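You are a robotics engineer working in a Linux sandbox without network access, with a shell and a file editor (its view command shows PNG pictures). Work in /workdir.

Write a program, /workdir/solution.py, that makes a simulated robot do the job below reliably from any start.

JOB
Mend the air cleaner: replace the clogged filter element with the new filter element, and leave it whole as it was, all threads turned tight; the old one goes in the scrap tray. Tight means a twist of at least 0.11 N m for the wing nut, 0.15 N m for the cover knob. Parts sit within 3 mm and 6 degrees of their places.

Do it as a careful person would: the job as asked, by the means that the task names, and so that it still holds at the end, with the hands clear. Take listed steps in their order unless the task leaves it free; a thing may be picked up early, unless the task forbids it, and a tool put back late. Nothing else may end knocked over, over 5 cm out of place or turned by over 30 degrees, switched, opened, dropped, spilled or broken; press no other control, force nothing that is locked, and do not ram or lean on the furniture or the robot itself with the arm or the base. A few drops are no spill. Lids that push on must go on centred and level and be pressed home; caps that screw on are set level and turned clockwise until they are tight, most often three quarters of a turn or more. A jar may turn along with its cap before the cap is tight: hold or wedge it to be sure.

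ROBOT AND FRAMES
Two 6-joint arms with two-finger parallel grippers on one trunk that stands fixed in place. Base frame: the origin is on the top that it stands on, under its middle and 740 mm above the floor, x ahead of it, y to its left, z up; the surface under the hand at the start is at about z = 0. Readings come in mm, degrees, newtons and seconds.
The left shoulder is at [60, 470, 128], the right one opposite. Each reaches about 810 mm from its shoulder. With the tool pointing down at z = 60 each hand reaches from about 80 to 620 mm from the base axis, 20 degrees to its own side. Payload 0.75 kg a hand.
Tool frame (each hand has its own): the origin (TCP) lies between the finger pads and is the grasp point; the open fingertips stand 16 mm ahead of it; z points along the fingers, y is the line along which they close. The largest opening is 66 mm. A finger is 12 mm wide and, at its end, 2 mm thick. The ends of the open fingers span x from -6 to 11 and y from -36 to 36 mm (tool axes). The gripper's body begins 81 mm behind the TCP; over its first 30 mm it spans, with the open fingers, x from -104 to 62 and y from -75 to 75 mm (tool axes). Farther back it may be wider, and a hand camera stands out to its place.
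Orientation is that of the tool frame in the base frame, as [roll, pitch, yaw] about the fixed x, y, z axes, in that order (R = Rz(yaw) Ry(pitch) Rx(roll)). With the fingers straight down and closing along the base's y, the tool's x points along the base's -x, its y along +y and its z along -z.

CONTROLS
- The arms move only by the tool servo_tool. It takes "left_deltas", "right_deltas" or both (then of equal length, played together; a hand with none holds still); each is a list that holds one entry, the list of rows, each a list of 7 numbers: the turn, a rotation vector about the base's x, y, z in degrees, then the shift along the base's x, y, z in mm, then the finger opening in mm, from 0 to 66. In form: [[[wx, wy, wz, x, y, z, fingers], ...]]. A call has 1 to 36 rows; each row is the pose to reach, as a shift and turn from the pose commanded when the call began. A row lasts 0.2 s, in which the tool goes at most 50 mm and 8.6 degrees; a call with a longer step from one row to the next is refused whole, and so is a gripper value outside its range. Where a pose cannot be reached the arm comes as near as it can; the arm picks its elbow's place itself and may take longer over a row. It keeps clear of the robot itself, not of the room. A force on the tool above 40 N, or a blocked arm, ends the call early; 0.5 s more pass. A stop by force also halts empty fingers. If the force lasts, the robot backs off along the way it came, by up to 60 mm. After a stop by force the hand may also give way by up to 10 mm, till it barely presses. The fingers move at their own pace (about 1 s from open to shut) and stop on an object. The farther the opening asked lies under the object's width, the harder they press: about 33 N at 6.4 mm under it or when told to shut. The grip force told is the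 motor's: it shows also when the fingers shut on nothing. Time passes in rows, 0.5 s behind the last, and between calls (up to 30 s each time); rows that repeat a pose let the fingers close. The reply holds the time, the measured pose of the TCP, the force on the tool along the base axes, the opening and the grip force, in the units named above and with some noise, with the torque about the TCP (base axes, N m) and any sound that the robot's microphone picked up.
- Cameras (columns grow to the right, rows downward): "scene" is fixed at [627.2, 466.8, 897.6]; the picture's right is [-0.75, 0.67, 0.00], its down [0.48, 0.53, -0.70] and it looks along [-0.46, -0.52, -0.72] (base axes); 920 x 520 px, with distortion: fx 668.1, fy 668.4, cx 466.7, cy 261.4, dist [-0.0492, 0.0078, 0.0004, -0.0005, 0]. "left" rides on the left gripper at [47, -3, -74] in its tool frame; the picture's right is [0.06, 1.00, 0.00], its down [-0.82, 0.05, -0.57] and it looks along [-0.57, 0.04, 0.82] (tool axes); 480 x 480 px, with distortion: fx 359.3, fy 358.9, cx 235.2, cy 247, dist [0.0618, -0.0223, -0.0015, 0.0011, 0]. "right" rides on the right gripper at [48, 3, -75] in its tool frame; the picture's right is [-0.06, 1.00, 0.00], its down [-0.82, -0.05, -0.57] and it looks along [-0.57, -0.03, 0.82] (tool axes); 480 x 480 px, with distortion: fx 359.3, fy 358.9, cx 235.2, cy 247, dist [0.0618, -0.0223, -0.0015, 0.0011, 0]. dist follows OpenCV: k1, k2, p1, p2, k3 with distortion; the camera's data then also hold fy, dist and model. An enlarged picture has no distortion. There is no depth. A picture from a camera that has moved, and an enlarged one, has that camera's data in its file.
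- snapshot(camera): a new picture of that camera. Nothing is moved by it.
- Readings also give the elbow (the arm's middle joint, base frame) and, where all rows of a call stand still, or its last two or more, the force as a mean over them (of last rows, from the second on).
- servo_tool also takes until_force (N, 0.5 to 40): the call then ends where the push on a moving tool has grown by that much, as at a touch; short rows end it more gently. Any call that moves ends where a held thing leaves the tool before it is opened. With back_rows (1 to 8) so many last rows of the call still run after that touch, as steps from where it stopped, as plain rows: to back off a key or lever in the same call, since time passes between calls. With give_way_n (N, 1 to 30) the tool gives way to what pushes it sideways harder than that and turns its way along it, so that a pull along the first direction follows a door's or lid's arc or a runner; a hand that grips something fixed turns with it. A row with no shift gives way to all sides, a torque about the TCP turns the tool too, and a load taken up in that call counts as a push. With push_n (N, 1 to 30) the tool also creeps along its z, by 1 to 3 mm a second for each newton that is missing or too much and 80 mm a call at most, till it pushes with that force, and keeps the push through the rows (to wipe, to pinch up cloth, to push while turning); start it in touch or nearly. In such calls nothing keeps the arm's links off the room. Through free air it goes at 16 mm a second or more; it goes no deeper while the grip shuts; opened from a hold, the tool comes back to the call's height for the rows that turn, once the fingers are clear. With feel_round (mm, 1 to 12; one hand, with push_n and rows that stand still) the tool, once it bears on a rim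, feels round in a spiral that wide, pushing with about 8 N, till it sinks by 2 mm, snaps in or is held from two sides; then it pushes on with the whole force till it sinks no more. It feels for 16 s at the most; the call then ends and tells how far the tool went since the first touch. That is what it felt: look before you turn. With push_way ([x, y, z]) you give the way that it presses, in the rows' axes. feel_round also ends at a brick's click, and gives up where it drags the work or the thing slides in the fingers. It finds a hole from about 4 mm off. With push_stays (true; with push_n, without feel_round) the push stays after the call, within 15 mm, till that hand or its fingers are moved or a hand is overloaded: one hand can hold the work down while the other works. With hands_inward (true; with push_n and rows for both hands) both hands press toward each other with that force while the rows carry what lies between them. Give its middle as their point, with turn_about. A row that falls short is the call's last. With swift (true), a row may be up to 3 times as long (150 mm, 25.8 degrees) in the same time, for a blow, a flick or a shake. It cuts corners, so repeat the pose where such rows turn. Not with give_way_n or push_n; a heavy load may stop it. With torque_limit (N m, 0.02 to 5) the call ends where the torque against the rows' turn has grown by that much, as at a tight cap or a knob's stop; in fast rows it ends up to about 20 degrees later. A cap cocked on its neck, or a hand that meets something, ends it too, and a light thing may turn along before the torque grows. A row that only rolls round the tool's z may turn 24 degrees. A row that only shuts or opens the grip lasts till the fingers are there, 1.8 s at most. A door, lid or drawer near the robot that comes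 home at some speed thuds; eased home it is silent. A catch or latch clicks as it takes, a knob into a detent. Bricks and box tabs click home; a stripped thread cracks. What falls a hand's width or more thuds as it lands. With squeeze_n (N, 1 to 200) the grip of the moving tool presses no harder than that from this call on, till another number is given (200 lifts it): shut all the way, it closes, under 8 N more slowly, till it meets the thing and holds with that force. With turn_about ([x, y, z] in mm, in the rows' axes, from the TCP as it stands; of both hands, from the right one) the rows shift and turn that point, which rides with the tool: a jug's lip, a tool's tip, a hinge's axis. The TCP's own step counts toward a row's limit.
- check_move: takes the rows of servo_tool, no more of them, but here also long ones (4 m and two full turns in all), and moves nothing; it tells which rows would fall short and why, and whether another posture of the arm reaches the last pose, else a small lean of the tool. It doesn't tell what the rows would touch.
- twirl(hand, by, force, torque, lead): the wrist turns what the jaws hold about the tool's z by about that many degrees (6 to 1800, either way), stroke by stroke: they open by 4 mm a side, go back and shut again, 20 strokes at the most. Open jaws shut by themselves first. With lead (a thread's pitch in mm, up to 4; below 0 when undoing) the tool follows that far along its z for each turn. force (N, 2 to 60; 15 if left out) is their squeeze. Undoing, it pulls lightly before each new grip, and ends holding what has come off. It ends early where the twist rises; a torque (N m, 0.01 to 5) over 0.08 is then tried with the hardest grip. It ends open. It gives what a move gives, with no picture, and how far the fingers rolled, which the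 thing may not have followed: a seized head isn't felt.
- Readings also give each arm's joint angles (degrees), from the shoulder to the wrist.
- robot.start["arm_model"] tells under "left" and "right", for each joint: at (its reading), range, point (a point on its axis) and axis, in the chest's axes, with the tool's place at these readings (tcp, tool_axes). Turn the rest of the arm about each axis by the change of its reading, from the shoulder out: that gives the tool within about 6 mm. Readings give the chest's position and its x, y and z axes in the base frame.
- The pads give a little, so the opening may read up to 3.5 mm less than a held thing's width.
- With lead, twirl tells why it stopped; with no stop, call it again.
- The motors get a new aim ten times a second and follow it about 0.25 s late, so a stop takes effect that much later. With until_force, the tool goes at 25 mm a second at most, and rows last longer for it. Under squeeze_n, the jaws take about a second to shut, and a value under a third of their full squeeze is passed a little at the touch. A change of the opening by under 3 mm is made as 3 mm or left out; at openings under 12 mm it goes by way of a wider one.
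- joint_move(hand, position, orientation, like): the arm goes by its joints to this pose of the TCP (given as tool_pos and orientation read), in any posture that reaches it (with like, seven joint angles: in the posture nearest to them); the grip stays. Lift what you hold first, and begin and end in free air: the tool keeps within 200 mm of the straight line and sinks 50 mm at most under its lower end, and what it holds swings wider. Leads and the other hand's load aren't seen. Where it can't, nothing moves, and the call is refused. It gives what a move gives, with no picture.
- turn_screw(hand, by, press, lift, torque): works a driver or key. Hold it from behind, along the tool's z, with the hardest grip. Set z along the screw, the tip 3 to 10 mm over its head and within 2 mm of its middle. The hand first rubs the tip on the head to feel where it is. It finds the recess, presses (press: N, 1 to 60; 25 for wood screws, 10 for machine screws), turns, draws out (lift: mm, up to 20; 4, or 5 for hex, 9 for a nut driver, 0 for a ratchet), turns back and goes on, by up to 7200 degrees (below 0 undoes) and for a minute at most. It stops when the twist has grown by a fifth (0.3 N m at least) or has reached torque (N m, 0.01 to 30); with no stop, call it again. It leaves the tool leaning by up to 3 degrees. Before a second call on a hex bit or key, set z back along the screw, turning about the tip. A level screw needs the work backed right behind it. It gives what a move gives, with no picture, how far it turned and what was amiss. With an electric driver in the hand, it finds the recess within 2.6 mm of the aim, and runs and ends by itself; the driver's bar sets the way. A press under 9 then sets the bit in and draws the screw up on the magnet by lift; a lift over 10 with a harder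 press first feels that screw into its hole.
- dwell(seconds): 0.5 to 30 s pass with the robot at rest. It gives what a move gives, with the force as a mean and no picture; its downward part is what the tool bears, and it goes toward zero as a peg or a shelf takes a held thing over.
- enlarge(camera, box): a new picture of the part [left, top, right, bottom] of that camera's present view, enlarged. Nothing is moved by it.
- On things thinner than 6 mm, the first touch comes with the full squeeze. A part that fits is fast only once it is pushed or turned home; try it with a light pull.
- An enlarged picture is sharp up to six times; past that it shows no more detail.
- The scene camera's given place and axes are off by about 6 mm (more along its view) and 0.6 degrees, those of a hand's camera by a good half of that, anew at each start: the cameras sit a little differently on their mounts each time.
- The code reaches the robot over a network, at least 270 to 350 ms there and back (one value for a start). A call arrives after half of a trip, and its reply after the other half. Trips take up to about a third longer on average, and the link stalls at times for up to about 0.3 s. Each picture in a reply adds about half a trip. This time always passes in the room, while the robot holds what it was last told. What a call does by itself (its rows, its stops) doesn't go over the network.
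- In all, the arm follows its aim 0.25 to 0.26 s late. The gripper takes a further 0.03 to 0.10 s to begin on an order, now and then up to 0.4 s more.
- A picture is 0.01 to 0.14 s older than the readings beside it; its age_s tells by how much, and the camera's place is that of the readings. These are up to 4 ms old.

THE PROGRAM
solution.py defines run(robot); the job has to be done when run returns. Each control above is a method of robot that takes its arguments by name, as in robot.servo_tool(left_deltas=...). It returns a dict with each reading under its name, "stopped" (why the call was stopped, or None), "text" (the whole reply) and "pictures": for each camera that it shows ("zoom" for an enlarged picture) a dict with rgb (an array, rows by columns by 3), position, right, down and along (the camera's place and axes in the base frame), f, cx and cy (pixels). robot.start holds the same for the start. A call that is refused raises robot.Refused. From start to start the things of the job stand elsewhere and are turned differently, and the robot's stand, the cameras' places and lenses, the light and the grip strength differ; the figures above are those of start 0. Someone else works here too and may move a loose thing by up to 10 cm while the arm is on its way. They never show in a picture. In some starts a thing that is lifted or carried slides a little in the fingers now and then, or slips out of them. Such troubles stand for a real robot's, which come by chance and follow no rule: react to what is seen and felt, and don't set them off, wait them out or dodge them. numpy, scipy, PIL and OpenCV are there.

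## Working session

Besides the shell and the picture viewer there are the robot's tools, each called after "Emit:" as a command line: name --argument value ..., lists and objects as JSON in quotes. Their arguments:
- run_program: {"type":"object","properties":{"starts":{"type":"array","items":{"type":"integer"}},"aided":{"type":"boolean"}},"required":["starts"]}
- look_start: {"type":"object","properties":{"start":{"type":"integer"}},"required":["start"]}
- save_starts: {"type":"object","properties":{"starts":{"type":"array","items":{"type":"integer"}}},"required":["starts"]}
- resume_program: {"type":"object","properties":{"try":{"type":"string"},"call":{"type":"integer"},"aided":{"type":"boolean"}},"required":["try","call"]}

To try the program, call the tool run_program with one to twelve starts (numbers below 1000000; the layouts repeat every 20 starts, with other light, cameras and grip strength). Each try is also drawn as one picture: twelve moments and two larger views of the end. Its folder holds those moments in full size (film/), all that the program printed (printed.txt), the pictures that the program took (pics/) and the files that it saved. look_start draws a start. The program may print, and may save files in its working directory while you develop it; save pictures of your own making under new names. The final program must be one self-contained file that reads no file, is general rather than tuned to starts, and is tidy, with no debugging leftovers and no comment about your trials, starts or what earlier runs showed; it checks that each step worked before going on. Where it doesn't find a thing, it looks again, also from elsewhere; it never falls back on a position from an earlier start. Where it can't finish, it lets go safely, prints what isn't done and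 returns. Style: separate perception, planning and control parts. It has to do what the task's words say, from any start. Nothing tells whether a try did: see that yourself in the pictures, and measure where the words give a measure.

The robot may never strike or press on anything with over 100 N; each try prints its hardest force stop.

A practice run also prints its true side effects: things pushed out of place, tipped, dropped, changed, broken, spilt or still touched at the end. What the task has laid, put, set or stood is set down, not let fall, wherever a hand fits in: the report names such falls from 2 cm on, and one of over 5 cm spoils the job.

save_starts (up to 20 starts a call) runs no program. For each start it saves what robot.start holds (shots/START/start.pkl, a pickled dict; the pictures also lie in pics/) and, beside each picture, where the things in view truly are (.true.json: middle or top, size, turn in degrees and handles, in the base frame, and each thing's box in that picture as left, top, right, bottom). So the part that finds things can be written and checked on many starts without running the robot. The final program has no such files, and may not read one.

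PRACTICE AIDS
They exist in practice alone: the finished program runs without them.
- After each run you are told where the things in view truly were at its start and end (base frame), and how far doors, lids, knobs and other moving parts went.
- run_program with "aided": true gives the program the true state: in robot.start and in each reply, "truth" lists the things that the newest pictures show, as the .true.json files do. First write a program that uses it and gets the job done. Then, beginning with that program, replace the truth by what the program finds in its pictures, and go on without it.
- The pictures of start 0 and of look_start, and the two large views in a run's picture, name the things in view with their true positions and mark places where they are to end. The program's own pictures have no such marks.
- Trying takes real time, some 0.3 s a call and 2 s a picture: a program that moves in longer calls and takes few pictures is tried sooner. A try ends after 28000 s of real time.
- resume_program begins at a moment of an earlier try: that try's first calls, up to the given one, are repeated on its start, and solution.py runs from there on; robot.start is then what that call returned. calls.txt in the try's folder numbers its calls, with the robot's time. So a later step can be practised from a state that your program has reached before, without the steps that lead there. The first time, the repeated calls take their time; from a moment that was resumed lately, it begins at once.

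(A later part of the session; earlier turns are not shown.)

```bash
cd /workdir; cat src/a_head.py src/b_shapes.py src/c_vision.py
```

```text
"""Replace the clogged filter element of an air cleaner with a two-armed robot.

Lengths are in mm and angles in degrees. Poses are 4 x 4 matrices.
"""
from collections import namedtuple
from functools import partial

import cv2
import numpy as np
from scipy.optimize import least_squares
from scipy.spatial.transform import Rotation


class Trouble(Exception):
    """A step could not be done."""


# ======================================================================
# Geometry
# ======================================================================

def turn(vector):
    """Rotation matrix of a rotation vector."""
    return cv2.Rodrigues(np.radians(np.asarray(vector, float)))[0]


def turn_vector(matrix):
    return Rotation.from_matrix(matrix).as_rotvec(degrees=True)


def axes_of(directions):
    """Rotation matrix with these three rounded directions as its columns."""
    return Rotation.from_matrix(np.array(directions, float).T).as_matrix()


def pose(position=(0, 0, 0), axes=None):
    result = np.eye(4)
    result[:3, 3] = position
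    if axes is not None:
        result[:3, :3] = axes
    return result


def upright(position, yaw=0.0):
    """Pose of a thing that stands level, with its long side along the yaw."""
    return pose(position, turn([0, 0, yaw]))


def downward(position, heading):
    """Hand pose with the fingers straight down and the camera looking along the heading."""
    return pose(position, turn([0, 0, heading]) @ np.diag([-1.0, 1.0, -1.0]))


def inverse(a):
    return pose(-a[:3, 3] @ a[:3, :3], a[:3, :3].T)


def carried(a, points):
    return np.asarray(points, float) @ a[:3, :3].T + a[:3, 3]


def nudged(a, step):
    """The pose shifted by step[:3] and turned about its own origin by step[3:]."""
    step = np.asarray(step, float)
    axes = turn(step[3:]) @ a[:3, :3] if len(step) > 3 else a[:3, :3]
    return pose(a[:3, 3] + step[:3], axes)


def gap(a, b):
    """The step that takes pose a to pose b."""
    return np.r_[b[:3, 3] - a[:3, 3], turn_vector(b[:3, :3] @ a[:3, :3].T)]


def yaw_of(a):
    return np.degrees(np.arctan2(a[1, 0], a[0, 0]))


def heading_of(hand):
    return np.degrees(np.arctan2(-hand[1, 0], -hand[0, 0]))


def tilt_of(a):
    return np.degrees(np.arccos(min(1.0, abs(a[2, 2]))))


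def wrapped(angle, period=360.0):
    return (angle + period / 2) % period - period / 2


def along(heading):
    return np.array([np.cos(np.radians(heading)), np.sin(np.radians(heading)), 0.0])


def norm(vector):
    return float(np.linalg.norm(vector))


# ======================================================================
# Shapes of the things: convex pieces, listed from the bottom up, with the
# origin under the middle and x along the long side. A piece without a
# colour only hides what lies behind it.
# ======================================================================

Piece = namedtuple("Piece", "colour points")


def oval(length, width, z, centre=(0, 0)):
    """Level outline with half-round ends; a circle if length and width are equal."""
    angles = np.radians(np.r_[np.linspace(-90, 90, 17), np.linspace(90, 270, 17)])
    ends = np.repeat([1, -1], 17) * (length - width) / 2
    return np.c_[centre[0] + ends + width / 2 * np.cos(angles),
                 centre[1] + width / 2 * np.sin(angles), np.full(34, float(z))]


def oblong(length, width, z):
    return np.array([[i * length / 2, j * width / 2, z] for i, j in ((1, 1), (-1, 1), (-1, -1), (1, -1))], float)


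def block(colour, length, width, low, high, bevel=0.0, outline=oval, **where):
    """A prism whose top and bottom edges are bevelled."""
    levels = ((low, bevel), (low + bevel, 0), (high - bevel, 0), (high, bevel))
    return Piece(colour, np.vstack([outline(length - 2 * cut, width - 2 * cut, z, **where) for z, cut in levels]))


def face(colour, length, width, z):
    return Piece(colour, oval(length, width, z))


def placed(shape, where):
    return [Piece(piece.colour, carried(where, piece.points)) for piece in shape]


def plain(shape):
    return [Piece(None, piece.points) for piece in shape]


def corners_of(shape):
    return np.vstack([piece.points for piece in shape])


def mirrored(piece, axis):
    return [piece, Piece(piece.colour, piece.points * (1 - 2 * np.eye(3)[axis]))]


def fingers(opening):
    """Both fingers in the hand's axes."""
    corners = np.array([[x, y, 16.2] for x in (5.7, -4.2) for y in (-0.1, 1.6)]
                       + [[x, y, -54] for x in (21.1, -25.5) for y in (4.9, 28.2)])
    return mirrored(Piece("black", corners + [0, opening / 2, 0]), 1)


def finger_roots(opening):
    corners = np.array([[x, y, z] for x in (24, -30) for y in (22, 60) for z in (-44, -60)])
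    return mirrored(Piece(None, corners + [0, opening / 2, 0]), 1)


def element(colour):
    return [block(None, 83, 45, 0, 41), block(colour, 83, 45, 41, 46, 0.9)]


def star_knob():
    levels = ((15.8, 4.4), (17.4, 7), (17.4, 18.4), (14.3, 22))
    return [block("dark grey", 18, 18, 0, 6)] + [
        Piece("dark grey", np.array([radius * along(phase + angle) + [0, 0, z]
                                     for radius, z in levels for angle in range(0, 360, 60)])) for phase in (0, 30)]


def wing_nut():
    """Its upright faces mirror what lies around, so only those that look up have a colour."""
    crest = [(4.5, 7.8), (13, 17.3), (17.7, 17.3)]
    sides, top = (np.array([[x, y, z] for x, z in profile for y in (-1.4, 1.4)])
                  for profile in (crest + [(19, 12), (7, 1)], crest))
    return ([block(None, 15.8, 15.8, 0, 7.8)] + mirrored(Piece(None, sides), 0)
            + [face("grey", 15.8, 15.8, 7.8), face("not grey", 8.8, 8.8, 7.8)] + mirrored(Piece("grey", top), 0))


PLATE = [block("green", 190, 120, 0, 10, 0.5, oblong)] + [
    block("grey", 8.7, 8.7, 10, 16.5, 0.8, centre=(i * 83.1, j * 48.1)) for i in (1, -1) for j in (1, -1)
] + [block(None, 127, 84, 10, 30)]
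STUD_TIP = 117.0
SLEEVE_TOP = 60.0
TRAY_FLOOR = 4.0


class Thing:
    """period is the turn after which it looks the same (0 if it is round); colour is what it is sought by."""

    def __init__(self, name, shape, period, colour=None):
        self.name, self.shape, self.period = name, shape, period
        self.height = corners_of(shape)[:, 2].max()
        self.colour = colour or next((piece.colour for piece in shape if piece.colour), None)


class Part(Thing):
    """A loose part of the cleaner.

    seat: the height of its underside on the cleaner; bore: how far above that its hole meets the stud;
    hold: the height of the hand above its underside; width, opening, squeeze: how it is gripped.
    """

    def __init__(self, name, shape, period, seat, bore, hold, width, opening, squeeze=200):
        super().__init__(name, shape, period)
        self.seat, self.bore, self.hold = seat, bore, hold
        self.width, self.opening, self.squeeze = width, opening, squeeze
        self.bulky = width > 40  # the fingers line up with its sides, and it blocks the hand's view


KNOB = Part("cover knob", star_knob(), 30, seat=110, bore=0, hold=21, width=33, opening=50)
COVER = Part("cover", [block("red", 118.2, 76, 3, 49), block("red", 67.6, 52.6, 45, 84, 3.3)], 180,
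             seat=26, bore=80, hold=78, width=51.5, opening=66)
NUT = Part("wing nut", wing_nut(), 180, seat=84, bore=0, hold=18.4, width=15, opening=50)
WASHER = Part("wide washer", [block("yellow", 34, 34, 0, 4, 0.5)], 0,
              seat=80, bore=0, hold=15, width=34, opening=52)
SEAL = Part("sealing washer", [block("blue", 27.5, 27.5, 0, 8, 0.9)], 0,
            seat=72, bore=0, hold=18.2, width=27, opening=44, squeeze=10)
OLD_ELEMENT = Part("clogged filter element", element("brown"), 180,
                   seat=26, bore=42, hold=53.5, width=44.6, opening=54)
NEW_ELEMENT = Part("new filter element", element("orange"), 180,
                   seat=26, bore=42, hold=53.5, width=44.6, opening=54)
PARTS = (KNOB, COVER, NUT, WASHER, SEAL, OLD_ELEMENT, NEW_ELEMENT)
TIGHT = {NUT: 0.11, KNOB: 0.15}  # N m
PITCH, THREAD_LENGTH = 1.05, 6.8

SLEEVE = Thing("foam sleeve", [block(None, 96, 58, 0, 34), face("pale", 96, 58, 34), face("not pale", 85, 47, 34)], 180)
CLEANER = Thing("air cleaner", PLATE + placed(COVER.shape, pose([0, 0, COVER.seat]))
                + placed(KNOB.shape, pose([0, 0, KNOB.seat])), 180, "red")
TRAY = Thing("scrap tray", [block(None, 160, 120, 0, 30, 0, oblong), Piece("grey", oblong(158, 118, 30))], 180)
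POST = Thing("post", [block(None, 90, 90, 0, 500)], 0)
RESERVED = Thing("room for the old element", plain(OLD_ELEMENT.shape), 180)


def stud(above):
    return [block(None, 6, 6, above, STUD_TIP)] if above < STUD_TIP else []


# ======================================================================
# Perception: pictures, colours and outline fits
# ======================================================================

WOOD = np.array([200.0, 170.0, 122.0])


def ramp(value, zero, one):
    return np.clip((value - zero) / (one - zero), 0, 1)


def likeness(rgb, colour):
    """How much white-balanced pixels look like one of the named colours, from 0 to 1."""
    if colour.startswith("not "):
        return 1 - likeness(rgb, colour[4:])
    red, green, blue = np.moveaxis(np.maximum(rgb, 0) + 4.0, -1, 0)
    warm, cool = np.log(red / green), np.log(blue / green)
    if colour == "wood":
        return ramp(warm, 0.0, 0.06) * ramp(warm, 0.45, 0.35) * ramp(cool, -0.14, -0.22) * ramp(green, 40, 60)
    if colour == "pale":
        return ramp(blue, 60, 130) * ramp(cool, -0.24, -0.12)
    if colour == "green":
        return ramp(warm, 0.0, -0.14) * ramp(cool, 0.15, 0.0)
    if colour == "red":
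        return ramp(warm, 0.42, 0.62) * ramp(cool + 0.1 * warm, -0.34, -0.2)
    if colour == "orange":
        return ramp(warm, 0.38, 0.55) * ramp(cool, -0.12, -0.26) * ramp(red, 70, 110)
    if colour == "brown":
        return ramp(np.abs(warm - 0.31), 0.25, 0.19) * ramp(cool + 0.3 * warm, -0.21, -0.14) * ramp(red, 210, 180)
    if colour == "yellow":
        return ramp(cool + 1.3 * np.maximum(warm, 0), -0.22, -0.32) * ramp(np.abs(warm - 0.2), 0.32, 0.25)
    if colour == "blue":
        return ramp(cool, 0.2, 0.4)
    if colour == "grey":
        return ramp(cool, -0.24, -0.12) * ramp(cool, 0.35, 0.25) * ramp(np.abs(warm), 0.2, 0.1)
    if colour == "dark grey":
        dark = np.maximum(ramp(red, 90, 70), ramp(red, 160, 120) * ramp(cool, -0.26, -0.14))
        return dark * ramp(warm, 0.55, 0.35) * ramp(warm, -0.25, -0.12)
    if colour == "black":
        return ramp(red, 125, 85) * ramp(warm, 0.6, 0.4) * ramp(warm, -0.25, -0.12)
    raise ValueError(colour)


class View:
    """A picture without lens distortion, balanced on the colour of the bench.

    camera is the pose that it was taken from and hidden marks the pixels that show nothing of use.
    """

    def __init__(self, picture, gains=None):
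        self.focal = np.array([picture["f"], picture.get("fy", picture["f"])], float)
        self.centre = np.array([picture["cx"], picture["cy"]], float)
        self.camera = pose(picture["position"], axes_of([picture["right"], picture["down"], picture["along"]]))
        rgb = np.asarray(picture["rgb"], np.float32)
        self.size = np.array(rgb.shape[1::-1])
        self.hidden = np.zeros(rgb.shape[:2], bool)
        if np.any(picture.get("dist", 0)):
            lens = np.array([[self.focal[0], 0, self.centre[0]], [0, self.focal[1], self.centre[1]], [0, 0, 1]])
            x, y = cv2.initUndistortRectifyMap(lens, np.array(picture["dist"], float), None, lens,
                                               tuple(self.size), cv2.CV_32FC1)
            rgb = cv2.remap(rgb, x, y, cv2.INTER_CUBIC, borderMode=cv2.BORDER_REPLICATE)
            self.hidden = (x < 0) | (y < 0) | (x > self.size[0] - 1) | (y > self.size[1] - 1)
        self.gains = self._balance(rgb, gains)
        self.rgb = rgb * self.gains.astype(np.float32)
        self._likeness = {}

    @staticmethod
    def _balance(rgb, earlier):
        pixels = np.maximum(rgb[::3, ::3].reshape(-1, 3), 1)
        warm, cool = np.log(pixels[:, 0] / pixels[:, 1]), np.log(pixels[:, 2] / pixels[:, 1])
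        wood = (warm > 0.03) & (warm < 0.32) & (cool < -0.17) & (cool > -0.55) & (pixels[:, 1] > 80)
        if wood.mean() < 0.08:
            return np.ones(3) if earlier is None else earlier
        return WOOD / np.median(pixels[wood], axis=0)

    def likeness(self, colour):
        if colour not in self._likeness:
            self._likeness[colour] = likeness(self.rgb, colour).astype(np.float32) * ~self.hidden
        return self._likeness[colour]

    def pixels(self, points):
        """Where points show."""
        points = (np.atleast_2d(points) - self.camera[:3, 3]) @ self.camera[:3, :3]
        return np.clip(points[:, :2] / np.maximum(points[:, 2:], 1.0) * self.focal + self.centre, -2000, 2000)

    def on_level(self, pixels, z):
        """The points at height z that the pixels show."""
        pixels = np.atleast_2d(pixels)
        rays = np.c_[(pixels - self.centre) / self.focal, np.ones(len(pixels))] @ self.camera[:3, :3].T
        return self.camera[:3, 3] + rays * ((z - self.camera[2, 3]) / np.minimum(rays[:, 2], -1e-3))[:, None]

    def scale(self, point):
        """Pixels for one mm at a point."""
        return self.focal[0] / max(1.0, (point - self.camera[:3, 3]) @ self.camera[:3, 2])

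    def paint(self, pieces, margin=0, box=None):
        """Picture of the number of the piece that each pixel shows, with -1 for none."""
        low, high = (np.zeros(2, int), self.size) if box is None else box
        canvas = np.full((high - low)[::-1], -1, np.int16)
        for number, piece in enumerate(pieces):
            hull = cv2.convexHull(np.round((self.pixels(piece.points) - low) * 8).astype(np.int32))
            cv2.fillConvexPoly(canvas, hull, number, shift=3)
            if margin:
                cv2.polylines(canvas, [hull], True, number, 2 * margin, shift=3)
        return canvas

    def share(self, pieces):
        """How much of the outline around the coloured pieces is in view."""
        hull = cv2.convexHull(self.pixels(corners_of([p for p in pieces if p.colour])).astype(np.float32))[:, 0]
        hull = np.vstack([hull, hull[:1]])
        marks = np.r_[0, np.cumsum(np.linalg.norm(np.diff(hull, axis=0), axis=1))]
        outline = np.array([np.interp(np.linspace(0, marks[-1], 100), marks, column) for column in hull.T]).T
        x, y = np.clip(np.round(outline).astype(int) + 1, 0, self.size + 1).T
        return float(np.mean(~np.pad(self.hidden, 1, constant_values=True)[y, x]))

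    def hide(self, pieces, margin=3):
        self.hidden = self.hidden | (self.paint(pieces, margin) >= 0)
        self._likeness = {}


Edges = namedtuple("Edges", "piece start end share normal pixel")
Fit = namedtuple("Fit", "values support error count")


def visible_edges(view, pieces):
    """Points along the outlines of the coloured pieces where two colours should meet."""
    canvas = view.paint(pieces)
    canvas[view.hidden] = len(pieces)
    canvas = np.pad(canvas, 1, constant_values=len(pieces))
    colours = np.array([piece.colour or "" for piece in pieces] + ["hidden", "bench"])
    found = []
    for number in np.flatnonzero(colours[:-2] != ""):
        corners = view.pixels(pieces[number].points)
        start = cv2.convexHull(corners.astype(np.float32), returnPoints=False)[:, 0]
        end = np.roll(start, -1)
        sides = corners[end] - corners[start]
        lengths = np.maximum(np.linalg.norm(sides, axis=1), 1e-6)
        marks = np.r_[0, np.cumsum(lengths)]
        spots = np.arange(0, marks[-1] - 0.01, np.clip(marks[-1] / 120, 2, 6))
        side = np.searchsorted(marks, spots, side="right") - 1
        share = (spots - marks[side]) / lengths[side]
        normal = sides[side][:, ::-1] * [1, -1] / lengths[side][:, None]
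        pixel = corners[start[side]] + sides[side] * share[:, None]
        keep = np.ones(len(spots), bool)
        for offset in (-3, -1.5, 1.5, 3.5):
            x, y = np.clip(np.round(pixel + normal * offset).astype(int) + 1, 0, view.size + 1).T
            shown = canvas[y, x]
            same = colours[shown] == pieces[number].colour
            keep &= same if offset < 0 else ~same & (shown < number)
        found.append([column[keep] for column in
                      (np.full(len(spots), number), start[side], end[side], share, normal, pixel)])
    return Edges(*(np.concatenate(column) for column in zip(*found)))


def edge_offsets(view, pieces, edges, reach):
    """How far along its normal each edge point truly lies; NaN where no such edge shows."""
    steps = np.arange(-reach - 4, reach + 4.01, 0.5)
    lines = edges.pixel[:, None] + edges.normal[:, None] * steps[:, None]
    sideways = (edges.normal[:, ::-1] * [1, -1])[:, None]
    profile = np.mean([cv2.remap(view.rgb, (lines + k * sideways).astype(np.float32), None, cv2.INTER_LINEAR,
                                 borderMode=cv2.BORDER_REPLICATE) for k in (-1, 0, 1)], axis=0)
    inside = np.zeros(profile.shape[:2])
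    for number in np.unique(edges.piece):
        rows = edges.piece == number
        inside[rows] = likeness(profile[rows], pieces[number].colour)
    total = np.cumsum(inside, axis=1)
    middle = np.arange(8, len(steps) - 8)
    contrast = (total[:, middle - 1] - total[:, middle - 7] - total[:, middle + 6] + total[:, middle]) / 6
    best = np.argmax(contrast - 0.25 * (steps[middle] / reach) ** 2, axis=1)
    rows = np.arange(len(best))
    window = profile[rows[:, None], middle[best][:, None] + np.arange(-5, 6)]
    change = window[:, 0] - window[:, -1]
    share = np.einsum("nkc,nc->nk", window - window[:, -1:], change) / (np.sum(change ** 2, axis=1)[:, None] + 1)
    offset = steps[middle[best]] + (np.clip(share, 0, 1).sum(axis=1) - 5.5) / 2
    return np.where(contrast[rows, best] > 0.4, offset, np.nan)


def fit_outlines(view, scene, spread, reaches, start=None):
    """Find the values for which the pieces scene(values) match the picture.

    spread is the expected size of each value and reaches are the search widths of the rounds in pixels.
    """
    spread = np.asarray(spread, float)
    values = np.zeros(len(spread)) if start is None else np.array(start, float)
    result = Fit(values, 0.0, np.inf, 0)
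    for reach in reaches:
        pieces = scene(values)
        edges = visible_edges(view, pieces)
        if len(edges.piece) < 12:
            return Fit(values, 0.0, np.inf, 0)
        offsets = edge_offsets(view, pieces, edges, reach)
        seen = np.isfinite(offsets)
        if seen.sum() < 10:
            return Fit(values, 0.0, np.inf, 0)
        first = np.cumsum([0] + [len(piece.points) for piece in pieces])[edges.piece]

        def outward(trial):
            corners = view.pixels(corners_of(scene(trial)))
            share = edges.share[:, None]
            pixel = corners[first + edges.start] * (1 - share) + corners[first + edges.end] * share
            return np.sum((pixel - edges.pixel) * edges.normal, axis=1)[seen]

        slopes = np.array([outward(values + 0.05 * step) / 0.05 for step in np.eye(len(values))]).T
        step, misses = np.zeros(len(values)), offsets[seen]
        for scale in np.geomspace(reach, 0.25 + reach / 8, 6):
            weights = 1 / (1 + (misses / scale) ** 2) ** 2
            normal = slopes.T * weights @ slopes + np.diag(spread ** -2)
            step = np.linalg.solve(normal, slopes.T * weights @ offsets[seen] - values / spread ** 2)
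            misses = offsets[seen] - slopes @ step
        values = values + step
        close = np.abs(misses) < 1.5
        result = Fit(values, float(close.sum() / len(seen)), float(np.median(np.abs(misses))), int(close.sum()))
    return result


def window(image, low, high):
    """A part of an image, black beyond its borders."""
    shift = np.array([[1.0, 0, -low[0]], [0, 1, -low[1]]])
    return cv2.warpAffine(image, shift, tuple(int(size) for size in high - low), flags=cv2.INTER_NEAREST)


Match = namedtuple("Match", "merit contrast shift")


def best_match(view, pieces, reach):
    """The pixel shift at which the pieces' colours stand out best from their surroundings.

    The contrast is 1 at best. For the merit, what is hidden counts neither for nor against.
    """
    corners = view.pixels(corners_of(pieces))
    band = int(np.clip(np.ptp(corners, axis=0).min() / 12, 3, 14))
    low = np.maximum(corners.min(axis=0).astype(int) - band - 1, -reach - band)
    high = np.minimum(corners.max(axis=0).astype(int) + band + 2, view.size + reach + band)
    if np.any(high - low < 3):
        return Match(0.0, 0.0, np.zeros(2))
    colours = np.array([piece.colour or "" for piece in pieces] + ["bench"])
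    canvas = view.paint(pieces, box=(low, high))
    seen = window((~view.hidden).astype(np.float32), low - reach, high + reach)

    def total(image, mask):
        return cv2.matchTemplate(image, mask.astype(np.float32), cv2.TM_CCORR)

    gain, shown, area = np.zeros((2 * reach + 1,) * 2), np.zeros((2 * reach + 1,) * 2), 1
    for colour in sorted({name for name in colours[:-1] if name and not name.startswith("not ")}):
        inside = (colours == colour)[canvas]
        around = (cv2.dilate(inside.astype(np.uint8), np.ones((2 * band + 1,) * 2)) > 0) & ~inside
        around &= (colours != "")[canvas]
        like = window(view.likeness(colour), low - reach, high + reach)
        visible = total(seen, inside)
        gain += total(like, inside) - visible * total(like, around) / (total(seen, around) + 5)
        shown += visible
        area += inside.sum()
    merit = (gain - 0.4 * shown) / area
    best = np.unravel_index(np.argmax(merit), merit.shape)
    return Match(merit[best], float(gain[best] / max(shown[best], 0.3 * area)), np.array(best[::-1], float) - reach)


Sighting = namedtuple("Sighting", "pose contrast support share")
RESTING = (5, 5, 1, 0.3, 0.3, 6)


def middle_of(shape):
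    """The point on the shape's axis at the height of what shows of it."""
    return np.array([0, 0, corners_of([piece for piece in shape if piece.colour])[:, 2].mean()])


def locate(view, shape, guess, radius, period=0, spread=RESTING):
    """Sighting of a shape within radius of the guess, and at any turn within the period.

    It is first shifted on its level till the colours agree. Then its outline is fitted, with
    spread as the doubt in its pose along and about its own axes.
    """
    step = min(period / 6, 4 if shape is NUT.shape else 12)  # the nut's wings are thin
    middle = pose(middle_of(shape))
    shape, where = placed(shape, inverse(middle)), guess @ middle
    coarse = np.arange(-period / 2, period / 2, step) if period else [0]
    for yaws, within in ((coarse, radius), (step * np.array([-0.6, -0.3, 0, 0.3, 0.6]) if period else [0], radius / 4)):
        reach = int(min(within * view.scale(where[:3, 3]), 150)) + 2
        trials = [where @ upright([0, 0, 0], yaw) for yaw in yaws]
        match, where = max(((best_match(view, placed(shape, trial), reach), trial) for trial in trials),
                           key=lambda pair: pair[0].merit)
        if match.contrast < 0.3:
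            return Sighting(guess, match.contrast, 0.0, 0.0)
        where[:3, 3] = view.on_level(view.pixels(where[:3, 3]) + match.shift, where[2, 3])[0]
    widest = np.clip(np.ptp(view.pixels(corners_of(placed(shape, where))), axis=0).max() / 16, 3, 20)
    fit = fit_outlines(view, lambda step: placed(shape, where @ pose(step[:3], turn(step[3:]))), spread,
                       np.geomspace(widest, 2, 5))
    where = where @ pose(fit.values[:3], turn(fit.values[3:]))
    pieces = placed(shape, where)
    return Sighting(where @ inverse(middle), best_match(view, pieces, 1).contrast, fit.support, view.share(pieces))


def patches(view, thing):
    """Places on the bench where a patch of a thing's colour and of about its size shows."""
    coloured = [piece for piece in thing.shape if piece.colour == thing.colour]
    middle = middle_of(coloured)
    mask = cv2.morphologyEx((view.likeness(thing.colour) > 0.5).astype(np.uint8), cv2.MORPH_CLOSE, np.ones((3, 3)))
    _, _, boxes, centres = cv2.connectedComponentsWithStats(mask)
    found = []
    for area, centre in zip(boxes[1:, cv2.CC_STAT_AREA], centres[1:]):
        place = view.on_level(centre, middle[2])[0] - middle
        if area >= 20 and norm(place) < 650:
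            if 0.25 < area / max(1, np.sum(view.paint(placed(coloured, pose(place))) >= 0)) < 2.5:
                found.append(place)
    return found


def find(view, thing, near=None, spread=RESTING):
    """The pose of a thing that stands on the bench anywhere in the view, or None."""
    places = patches(view, thing)
    if near is not None:
        places.sort(key=lambda place: norm(place - near[:3, 3]))
    radius = np.ptp(corners_of(thing.shape)[:, 1]) / 2
    for place in places[:8]:
        guess = upright(place, 0 if near is None else yaw_of(near))
        sighting = locate(view, thing.shape, guess, radius, thing.period, spread)
        if sighting.contrast > 0.65 and sighting.support > 0.7 and sighting.share > (0.6 if thing is TRAY else 0.75):
            return sighting.pose
    return None


def convincing(sighting):
    return sighting.support > (0.55 if sighting.contrast > 0.5 else 0.75)


def fit_mount(view, told, opening):
    """The camera's true pose on the hand, from where the fingers show."""
    fit = fit_outlines(view, lambda step: placed(fingers(opening), view.camera @ inverse(nudged(told, step))),
                       [3, 3, 3, 0.3, 0.3, 0.3], (25, 25, 12, 6, 3, 2))
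    return nudged(told, fit.values)
```

```bash
cd /workdir; cat src/d_plan.py src/e_chain.py src/f_arm.py
```

```text
# ======================================================================
# Planning: free room on the bench
# ======================================================================

CELL = 5
CORNER = np.array([-300, -750])
TALL = 500.0


def hand_boxes(opening):
    """The room that a hand needs: least x, greatest x, half width (hand's axes) and height of the underside."""
    return [(-10, 10, opening / 2 + 8, -17), (-17, 15, opening / 2 + 18, 5), (-28, 24, opening / 2 + 34, 30),
            (20, 85, 32, 55), (-108, 60, 78, 76)]


def spiral(count):
    """The sideways offset of each further try at a hole."""
    return 0.8 * np.sqrt(count) * along(137.5 * count)


def bench_opening(part):
    return min(66.0, part.width + 24)


class Bench:
    """The poses of the things on the bench, and a map of where bare wood has been seen."""

    def __init__(self):
        self.cells = np.moveaxis(np.mgrid[:200, :300], 0, -1) * CELL + CORNER
        self.bare = np.zeros(self.cells.shape[:2], bool)
        self.covered, self.blocked = np.zeros_like(self.bare), np.zeros_like(self.bare)
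        self.places = {}

    def _cells_under(self, view, mask):
        """The cells that the marked pixels of a view show, without specks."""
        points = np.c_[self.cells.reshape(-1, 2), np.zeros(self.bare.size)]
        pixels = view.pixels(points).astype(np.float32).reshape(self.cells.shape)
        marked = cv2.remap(mask.astype(np.float32), pixels, None, cv2.INTER_LINEAR) > 0.5
        steep = np.linalg.norm(self.cells - view.camera[:2, 3], axis=2) < 1.8 * view.camera[2, 3]
        return cv2.morphologyEx((marked & steep).astype(np.uint8), cv2.MORPH_OPEN, np.ones((3, 3))) > 0

    def _footprint(self, points):
        mask = np.zeros(self.bare.shape, np.uint8)
        cv2.fillConvexPoly(mask, cv2.convexHull(np.round((points[:, :2] - CORNER)[:, ::-1] / CELL).astype(np.int32)), 1)
        return mask

    def _pieces(self, without=()):
        return [piece for thing, where in self.places.items() if thing not in without
                for piece in placed(thing.shape, where)]

    def add_view(self, view):
        self.bare |= self._cells_under(view, view.likeness("wood")) & ~self.blocked

    def block(self, cells):
        self.blocked |= cells
        self.bare &= ~cells

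    def surprises(self, view, position):
        """The cells around a position that were bare but now show something that is not on the map."""
        unknown = (view.likeness("wood") < 0.5) & ~view.hidden & (view.paint(self._pieces([RESERVED]), 10) < 0)
        return self._cells_under(view, unknown) & self.bare & (np.linalg.norm(self.cells - position[:2], axis=2) < 120)

    def put(self, thing, where):
        """Note where a thing has been seen, if it has. The bench counts as bare under it and right around it."""
        if where is not None:
            self.places[thing] = where
            self.covered |= cv2.dilate(self._footprint(carried(where, corners_of(thing.shape))), np.ones((9, 9))) > 0

    def obstacles(self, *without):
        """Points (x, y, height) of the things. Where no bare wood has been seen, something tall is taken to stand."""
        bare = cv2.morphologyEx((self.bare | self.covered).astype(np.uint8), cv2.MORPH_CLOSE, np.ones((7, 7)))
        heights = np.where(bare, 0.0, TALL)
        for piece in self._pieces(without):
            heights = np.maximum(heights, self._footprint(piece.points) * piece.points[:, 2].max())
        return np.c_[self.cells[heights > 0], heights[heights > 0]]


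def clearance(obstacles, hand, boxes):
    """The least sideways distance from the boxes of a hand to what stands higher than their undersides."""
    near = obstacles[np.abs(obstacles[:, :2] - hand[:2, 3]).max(axis=1) < 180]
    x, y = ((near[:, :2] - hand[:2, 3]) @ hand[:2, :2]).T
    return min(np.min(np.maximum.reduce([low - x, x - high, np.abs(y) - half])[near[:, 2] > hand[2, 3] + underside],
                      initial=60.0) for low, high, half, underside in boxes)


def plan_grip(obstacles, arm, part, where, wanted):
    """The hand's pose for a part at that place: as clear as can be, and near the wanted heading."""
    position = where[:3, 3] + [0, 0, part.hold]
    headings = yaw_of(where) + np.array([0, 180]) if part.period == 180 else wanted + np.arange(-90, 91, 15)
    hands = [downward(position, heading) for heading in headings]
    return max((hand for hand in hands if abs(arm.twist(hand)) < 160), key=lambda hand: (
        min(15.0, clearance(obstacles, hand, hand_boxes(bench_opening(part))))
        - abs(wrapped(heading_of(hand) - wanted)) / 30))


def can_take(arm, part, position, margin=0):
    top = position + [0, 0, part.hold + 66]
    return arm.reach_left(top) > margin and norm((top - arm.shoulder)[:2]) > 130 + 10 * margin


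def plan_place(obstacles, arms, part, heading, near):
    """A roomy place for a part, close to a point, where each of the arms can take it."""
    length, width, _ = np.ptp(corners_of(part.shape), axis=0)
    room = 60 if part.height > 60 else 35
    outline = [(-length / 2, length / 2, width / 2, -TALL)]
    positions = np.array([[x, y, 0.0] for x in range(40, 500, 10) for y in range(-400, 401, 10)])
    best, best_score = None, -np.inf
    for position in positions[np.argsort(np.linalg.norm(positions - near, axis=1))]:
        distance = norm(position - near)
        if -distance < best_score:
            break
        if not all(can_take(arm, part, position, 8) for arm in arms):
            continue
        hands = [downward(position + [0, 0, part.hold], arm.facing(position, heading)) for arm in arms]
        free = min(clearance(obstacles, hand, hand_boxes(bench_opening(part))) for hand in hands)
        apart = clearance(obstacles, hands[0], outline)
        score = 20 * min(0, free - 15) + 8 * min(0, apart - room) - distance
        if free > 0 and apart > 8 and score > best_score:
            best, best_score = upright(position, heading), score
    if best is None:
        raise Trouble(f"there is no room for the {part.name}")
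    return best


# ======================================================================
# Control: one arm
# ======================================================================

JOINTS = [0, 1, 3, 4, 5, 6]  # those of the readings that move
SWING, SHOULDER, ELBOW, WRIST = 0, 1, 2, [3, 4, 5]
PADS = pose([3.0, 0, 0])  # the middle of the pads in the tool's axes; "hand" poses are those of this point


class Chain:
    """Kinematics of one arm."""

    def __init__(self, start, side):
        model = start["arm_model"][side]
        chest = pose(start["chest position"], axes_of(start["chest axes"]))
        self.zero = np.array(model["at"])[JOINTS]
        self.points = carried(chest, np.array(model["point"])[JOINTS])
        self.axes = np.array(model["axis"])[JOINTS] @ chest[:3, :3].T
        self.axes /= np.linalg.norm(self.axes, axis=1, keepdims=True)
        self.hand = chest @ pose(model["tcp"], axes_of(model["tool_axes"])) @ PADS
        self.span = norm(self.points[2] - self.points[1]) + norm(self.points[4] - self.points[2])
        self.hand_length = norm(self.hand[:3, 3] - self.points[4])

    def forward(self, angles):
        """The hand's pose, and its step for one degree of each joint."""
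        link, axes, points = np.eye(4), [], []
        for axis, point, angle in zip(self.axes, self.points, angles - self.zero):
            axes.append(link[:3, :3] @ axis)
            points.append(carried(link, point))
            spin = turn(axis * angle)
            link = link @ pose(point - spin @ point, spin)
        hand = link @ self.hand
        shifts = np.radians(np.cross(axes, hand[:3, 3] - np.array(points)))
        return hand, np.vstack([shifts.T, np.array(axes).T])

    def solve(self, hand, guess):
        """Joint angles near the guess for a hand pose."""
        angles = np.array(guess, float)
        for _ in range(30):
            reached, slopes = self.forward(angles)
            step = np.linalg.lstsq(slopes, gap(reached, hand), rcond=1e-6)[0]
            angles += step * min(1.0, 20 / (np.abs(step).max() + 1e-9))
            if np.abs(step).max() < 1e-3:
                break
        return angles


class Arm:
    """Moves one hand in true coordinates, against the errors of its readings and the friction of its joints."""

    def __init__(self, robot, side):
        self.robot, self.side = robot, side
        self.chain = Chain(robot.start, side)
        self._note(robot.start)
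        self.ways = np.zeros(6)
        self.drag = {1: [6.0], -1: [4.0]}
        self.command, self.adrift = self.read, True  # adrift: the robot's commanded pose is only roughly known
        self.opening = min(self.width, 66.0)
        self.errors = np.zeros(13)
        self.mount = None
        self.gains = None
        self.part, self.held = None, None
        self.nose = 0.0  # how far ahead of the hand lies the point that is steered

    def _note(self, reply):
        def reading(name):
            return np.array(reply[f"{self.side}_{name}"], float)

        axes = Rotation.from_euler("xyz", reading("orientation"), degrees=True).as_matrix()
        self.read = pose(reading("tool_pos"), axes) @ PADS
        self.posture = reading("joint angles")
        self.angles = self.chain.solve(self.read, self.posture[JOINTS])
        self.width = float(reading("width"))
        self.force = reading("contact_force")
        self.torque = reading("torque")
        self.stopped = reply["stopped"]
        self.fell_short = "out of reach" in reply["text"]

    def true_pose(self, angles, errors=None):
        """The hand's true pose at joint angles as they are read."""
        errors = self.errors if errors is None else errors
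        hand = nudged(self.chain.forward(angles + errors[:6])[0], errors[6:9])
        return hand @ pose([*errors[9:11], 0], turn([*errors[11:13], 0]))

    @property
    def hand(self):
        return self.true_pose(self.angles)

    @property
    def shoulder(self):
        return self.chain.points[1] + self.errors[6:9]

    def bearing(self, position):
        """The direction from the shoulder to a position."""
        x, y, _ = position - self.shoulder
        return np.degrees(np.arctan2(y, x))

    def facing(self, position, yaw):
        """Of the two headings along a yaw, the one that leads away from the shoulder."""
        bearing = self.bearing(position)
        return bearing + wrapped(yaw - bearing, 180)

    def twist(self, hand):
        return wrapped(heading_of(hand) - self.bearing(hand[:3, 3]))

    def reach_left(self, position):
        """How much farther the arm could stretch with the fingers straight down at a position."""
        return self.chain.span - norm(position + [0, 0, self.chain.hand_length] - self.shoulder)

    def within_reach(self, hand):
        """The pose, drawn toward the shoulder as far as needed."""
        inward = -3 * along(self.bearing(hand[:3, 3]))
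        for _ in range(100):
            if self.reach_left(hand[:3, 3]) < 8:
                hand = nudged(hand, inward)
        return hand

    def fit_errors(self, sightings):
        """Explain sightings (joint angles, true pose) by offsets of the joints, the base and the hand."""
        spread = np.r_[[3] * 6, 25, 25, 3, 1, 1, 0.3, 0.3]

        def misses(errors):
            gaps = [gap(self.true_pose(angles, errors), true) for angles, true in sightings]
            return np.r_[np.ravel(gaps / np.repeat([0.3, 0.12], 3)), errors / spread]

        self.errors = least_squares(misses, self.errors, loss="soft_l1", f_scale=2, x_scale=spread).x

    def _angles_for(self, hand, guess):
        """Joint angles, as they will read, for a true pose."""
        plain = hand @ inverse(pose([*self.errors[9:11], 0], turn([*self.errors[11:13], 0])))
        return self.chain.solve(nudged(plain, -self.errors[6:9]), guess + self.errors[:6]) - self.errors[:6]

    def _aim(self, angles):
        return self.chain.forward(angles)[0]

    def _lag(self):
        return self.chain.solve(self.command, self.angles) - self.angles

    def _lead(self, angles, ways):
        """How far the aim of each joint has to lead it to turn it one way (1), the other (-1) or not at all (0)."""
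        lever = norm((self._aim(angles)[:3, 3] - self.chain.points[1])[:2])
        sag = np.array([0.03, -lever / 405, -0.35, 0, -0.1, 0.03])
        friction = np.array([0.15, lever / 590, 0.36, 0.12, 0.16, 0.15])
        return sag + ways * friction

    def play(self, commands, **options):
        """Run through commanded poses. Tells whether the rows ran to their end."""
        rows, last = [], self.command @ inverse(PADS)
        for command in commands:
            step = gap(last, command @ inverse(PADS))
            count = int(max(norm(step[:3]) / 48, norm(step[3:]) / (25 if options.get("swift") else 8.4))) + 1
            rows += [nudged(last, step * (k + 1) / count) for k in range(count)]
            last = rows[-1]
        for first in range(0, len(rows), 36):
            start = self.command @ inverse(PADS)
            deltas = [[*np.roll(gap(start, row), 3).tolist(), float(self.opening)] for row in rows[first:first + 36]]
            self._note(self.robot.servo_tool(**{f"{self.side}_deltas": [deltas]}, **options))
            self.command = rows[first:first + 36][-1] @ PADS
            if self.stopped or self.fell_short:
                lag = np.clip(0 if self.stopped else self._lag(), self._lead(self.angles, -1), self._lead(self.angles, 1))
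                self.command, self.adrift = self._aim(self.angles + lag), True
            if self.stopped:
                break
        if self.part and (self.width < 1.5 or "left the tool" in (self.stopped or "")):
            part, self.part, self.nose = self.part, None, 0.0
            raise Trouble(f"the {part.name} left the fingers")
        return not self.stopped

    def anchor(self):
        """In free air, tell the robot the commanded pose outright if the two have come apart."""
        if self.adrift:
            tool = self.command @ inverse(PADS)
            angles = Rotation.from_matrix(tool[:3, :3]).as_euler("xyz", degrees=True)
            try:
                self._note(self.robot.joint_move(hand=self.side, position=tool[:3, 3].tolist(),
                                                 orientation=angles.tolist(), like=self.posture.tolist()))
            except self.robot.Refused:
                return
            self.adrift = bool(self.stopped)

    def _follow(self, hands, **options):
        """Go through true poses, leading each joint by its friction."""
        commands, angles = [], self.angles
        for hand in hands:
            earlier, angles = angles, self._angles_for(hand, angles)
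            self.ways = np.clip((angles - earlier) / 0.06, -1, 1)
            commands.append(self._aim(angles + self._lead(angles, self.ways)))
        return self.play(commands, **options)

    def travel(self, *hands, opening=None, pace=7):
        """Go through free air by way of these poses, never rolling the wrist through its end stop."""
        self.opening = self.opening if opening is None else opening
        path = [self.hand]
        for end in hands:
            start = path[-1]
            leans = [inverse(downward(p[:3, 3], heading_of(p))) @ p for p in (start, end)]
            lean = gap(*leans)[3:]
            swing = self.twist(end) - self.twist(start) + wrapped(self.bearing(end[:3, 3]) - self.bearing(start[:3, 3]))
            count = int(max(norm(end[:3, 3] - start[:3, 3]) / 30, (abs(swing) + norm(lean)) / pace)) + 1
            path += [downward(start[:3, 3] * (1 - share) + end[:3, 3] * share, heading_of(start) + swing * share)
                     @ nudged(leans[0], np.r_[0, 0, 0, lean * share]) for share in np.arange(1, count + 1) / count]
        if not self._follow(path[1:], swift=pace > 8):
            raise Trouble(f"the {self.side} hand was stopped on its way")

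    def _slopes(self):
        hand, slopes = self.chain.forward(self.angles + self.errors[:6])
        slopes[:3] += np.radians(np.cross(slopes[3:].T, self.nose * hand[:3, 2])).T
        return slopes

    def _gap_to(self, target):
        nose = pose([0, 0, self.nose])
        return gap(self.hand @ nose, target @ nose)

    def _turns(self, shift, joints):
        """Turns of only these joints for a short step, true in place and as near as can be in direction."""
        weights, turns = np.repeat([1, 0.2], 3), np.zeros(6)
        turns[joints] = np.linalg.lstsq(self._slopes()[:, joints] * weights[:, None], shift * weights, rcond=None)[0]
        return turns

    def _step(self, turns, ways=None):
        """Turn the joints a little. One that has stuck so far keeps part of the lead that it had."""
        self.ways = np.sign(turns) * (np.abs(turns) > 0.04) if ways is None else ways
        edge = self._lead(self.angles, self.ways)
        beyond = self._lag() - edge
        return self.play([self._aim(self.angles + turns + edge + 0.6 * beyond * (self.ways * beyond >= 0))])

    def _note_drag(self, way):
        """After a rise (way 1) or descent (-1) through free air, note the force that the joints' friction shows as."""
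        if np.all((self.ways * self._slopes()[2] * way)[[SHOULDER, ELBOW]] > 0):
            self.drag[way] = self.drag[way][-6:] + [-way * self.force[2]]

    def hover(self, target, height):
        """Come down the last 21 mm to a height over the target, with the hand set true, ready to glide."""
        for above in (14, 7, 0):
            shift = self._gap_to(nudged(target, [0, 0, height + above]))
            shift[2] = min(shift[2], -3)
            turns = self._turns(shift, [SWING, SHOULDER, ELBOW, *WRIST])
            if self._step(turns if abs(turns[SWING]) > 0.15 else self._turns(shift, [SHOULDER, ELBOW, *WRIST])):
                self._note_drag(-1)

    def rise(self, height):
        """Go straight up through free air."""
        count = int(height / 12) + 1
        if self._follow([nudged(self.hand, [0, 0, height * (k + 1) / count]) for k in range(count)]):
            self._note_drag(1)

    def _steering(self, target):
        """The step to a pose. A hand that has come to lean is held by something and is not steered sideways."""
        error = self._gap_to(target)
        error[:2] *= ramp(norm(error[3:5]), 3.5, 2.5)
        return error

    def glide(self, target, longest=7.0, force=5.0):
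        """Rise or sink to a pose in steps that each make up for the sideways error of the last.

        Shoulder and elbow never turn back, so that their friction shows as a steady force.
        Returns how far short of the target's height the hand was held up by a force beyond that, or 0.
        """
        way, earlier = int(np.sign(target[2, 3] - self.hand[2, 3])), []
        for _ in range(60):
            error = self._steering(target)
            left = error[2] * way
            if left < 0.7:
                return 0.0
            pushed = earlier and -way * self.force[2] > np.median(self.drag[way]) + force
            if pushed or (len(earlier) > 3 and earlier[-4] - left < 0.5):
                break
            earlier.append(left)
            shift = np.r_[np.clip(error[:2], -3, 3), way * left / np.ceil(left / longest), 0.4 * error[3:5], error[5]]
            onward = way * np.sign(self._slopes()[2])
            turns = self._turns(shift, [SHOULDER, ELBOW, *WRIST])
            turns = self._turns(shift, [j for j in (SHOULDER, ELBOW) if turns[j] * onward[j] > 0] + WRIST)
            ways = np.sign(turns) * (np.abs(turns) > 0.04)
            ways[[SHOULDER, ELBOW]] = onward[[SHOULDER, ELBOW]]
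            if not self._step(turns, ways):
                break
        return max(0.0, (target[2, 3] - self.hand[2, 3]) * way)

    def settle(self, target, depth):
        """Glide the last few mm to a pose, ending no more than depth under it, or to a touch."""
        for _ in range(3):
            if -depth < self.hand[2, 3] - target[2, 3] < 0.7:
                return
            if self.glide(target, longest=3, force=3) > 0:
                return self.relax()

    def trim(self, target, within=0.45):
        """Bring the hand right over or under a pose by the wrist alone, which has the least friction."""
        for _ in range(6):
            error = self._steering(target) * [1, 1, 0, 0, 0, 1]
            if norm(error[:2]) < within:
                return
            self._step(self._turns(error, WRIST))

    def shift(self, target):
        """Go a short way sideways to a pose, and get there closely."""
        for _ in range(2):
            if self._follow([target]):
                break
        self.trim(target)

    def relax(self):
        """Stop pushing on whatever the hand touches."""
        self.play([self._aim(self.angles + self._lead(self.angles, 0))])

    def grip(self, opening, squeeze=200):
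        self.opening = opening
        self.play([self.command], squeeze_n=squeeze)

    def grasp(self, part, where):
        """Shut the fingers on a part that lies at that pose."""
        self.grip(0, part.squeeze)
        if abs(self.width - part.width) > 3:
            raise Trouble(f"the fingers missed the {part.name}")
        held = inverse(self.hand) @ where
        yaw = yaw_of(where) - heading_of(self.hand)
        yaw = yaw - wrapped(yaw, 180) if part.bulky else yaw if part.period else 0
        self.part, self.held = part, pose(held[:3, 3] * [1, 0, 1], np.diag([-1.0, 1.0, -1.0]) @ turn([0, 0, yaw]))

    def pose_for(self, where, heading):
        """The hand's pose, near that heading, that brings the held part to a place."""
        spin = heading - heading_of(where @ inverse(self.held))
        spin -= wrapped(spin, 180) if self.part.bulky else 0
        return where @ upright([0, 0, 0], spin) @ inverse(self.held)

    @property
    def load(self):
        """The pose of the held part."""
        return self.hand @ self.held

    def release(self, opening):
        self.part, self.nose = None, 0.0
        self.relax()
        self.grip(opening)

    def roll(self, axis, angle, rise=0.0, press=0.0, pace=7.5, **options):
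        """Turn the hand about an upright axis, anticlockwise as seen from above, aiming press mm too low."""
        start, count = self.hand, int(abs(angle) / pace) + 1
        return self._follow([
            pose(axis + turn([0, 0, angle * share]) @ (start[:3, 3] - axis) + [0, 0, rise * share - press],
                 turn([0, 0, angle * share]) @ start[:3, :3])
            for share in np.arange(1, count + 1) / count], swift=pace > 8, **options)

    def wind(self, angle):
        """Turn the hand's aim clockwise a little further. Returns the torque against that."""
        self.play([self.command @ pose(axes=turn([0, 0, angle]))])
        return self.torque[2]

    def look(self):
        """A view from the hand's camera once the arm has settled, with the fingers masked."""
        self._note(self.robot.dwell(seconds=0.5))
        view = View(self.robot.snapshot(camera=self.side)["pictures"][self.side], self.gains)
        self.gains = view.gains
        if self.mount is None:
            self.mount = fit_mount(view, inverse(self.read) @ view.camera, self.width)
        view.camera = self.hand @ self.mount
        view.hide(placed(fingers(self.width) + finger_roots(self.width), self.hand))
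        return view
```

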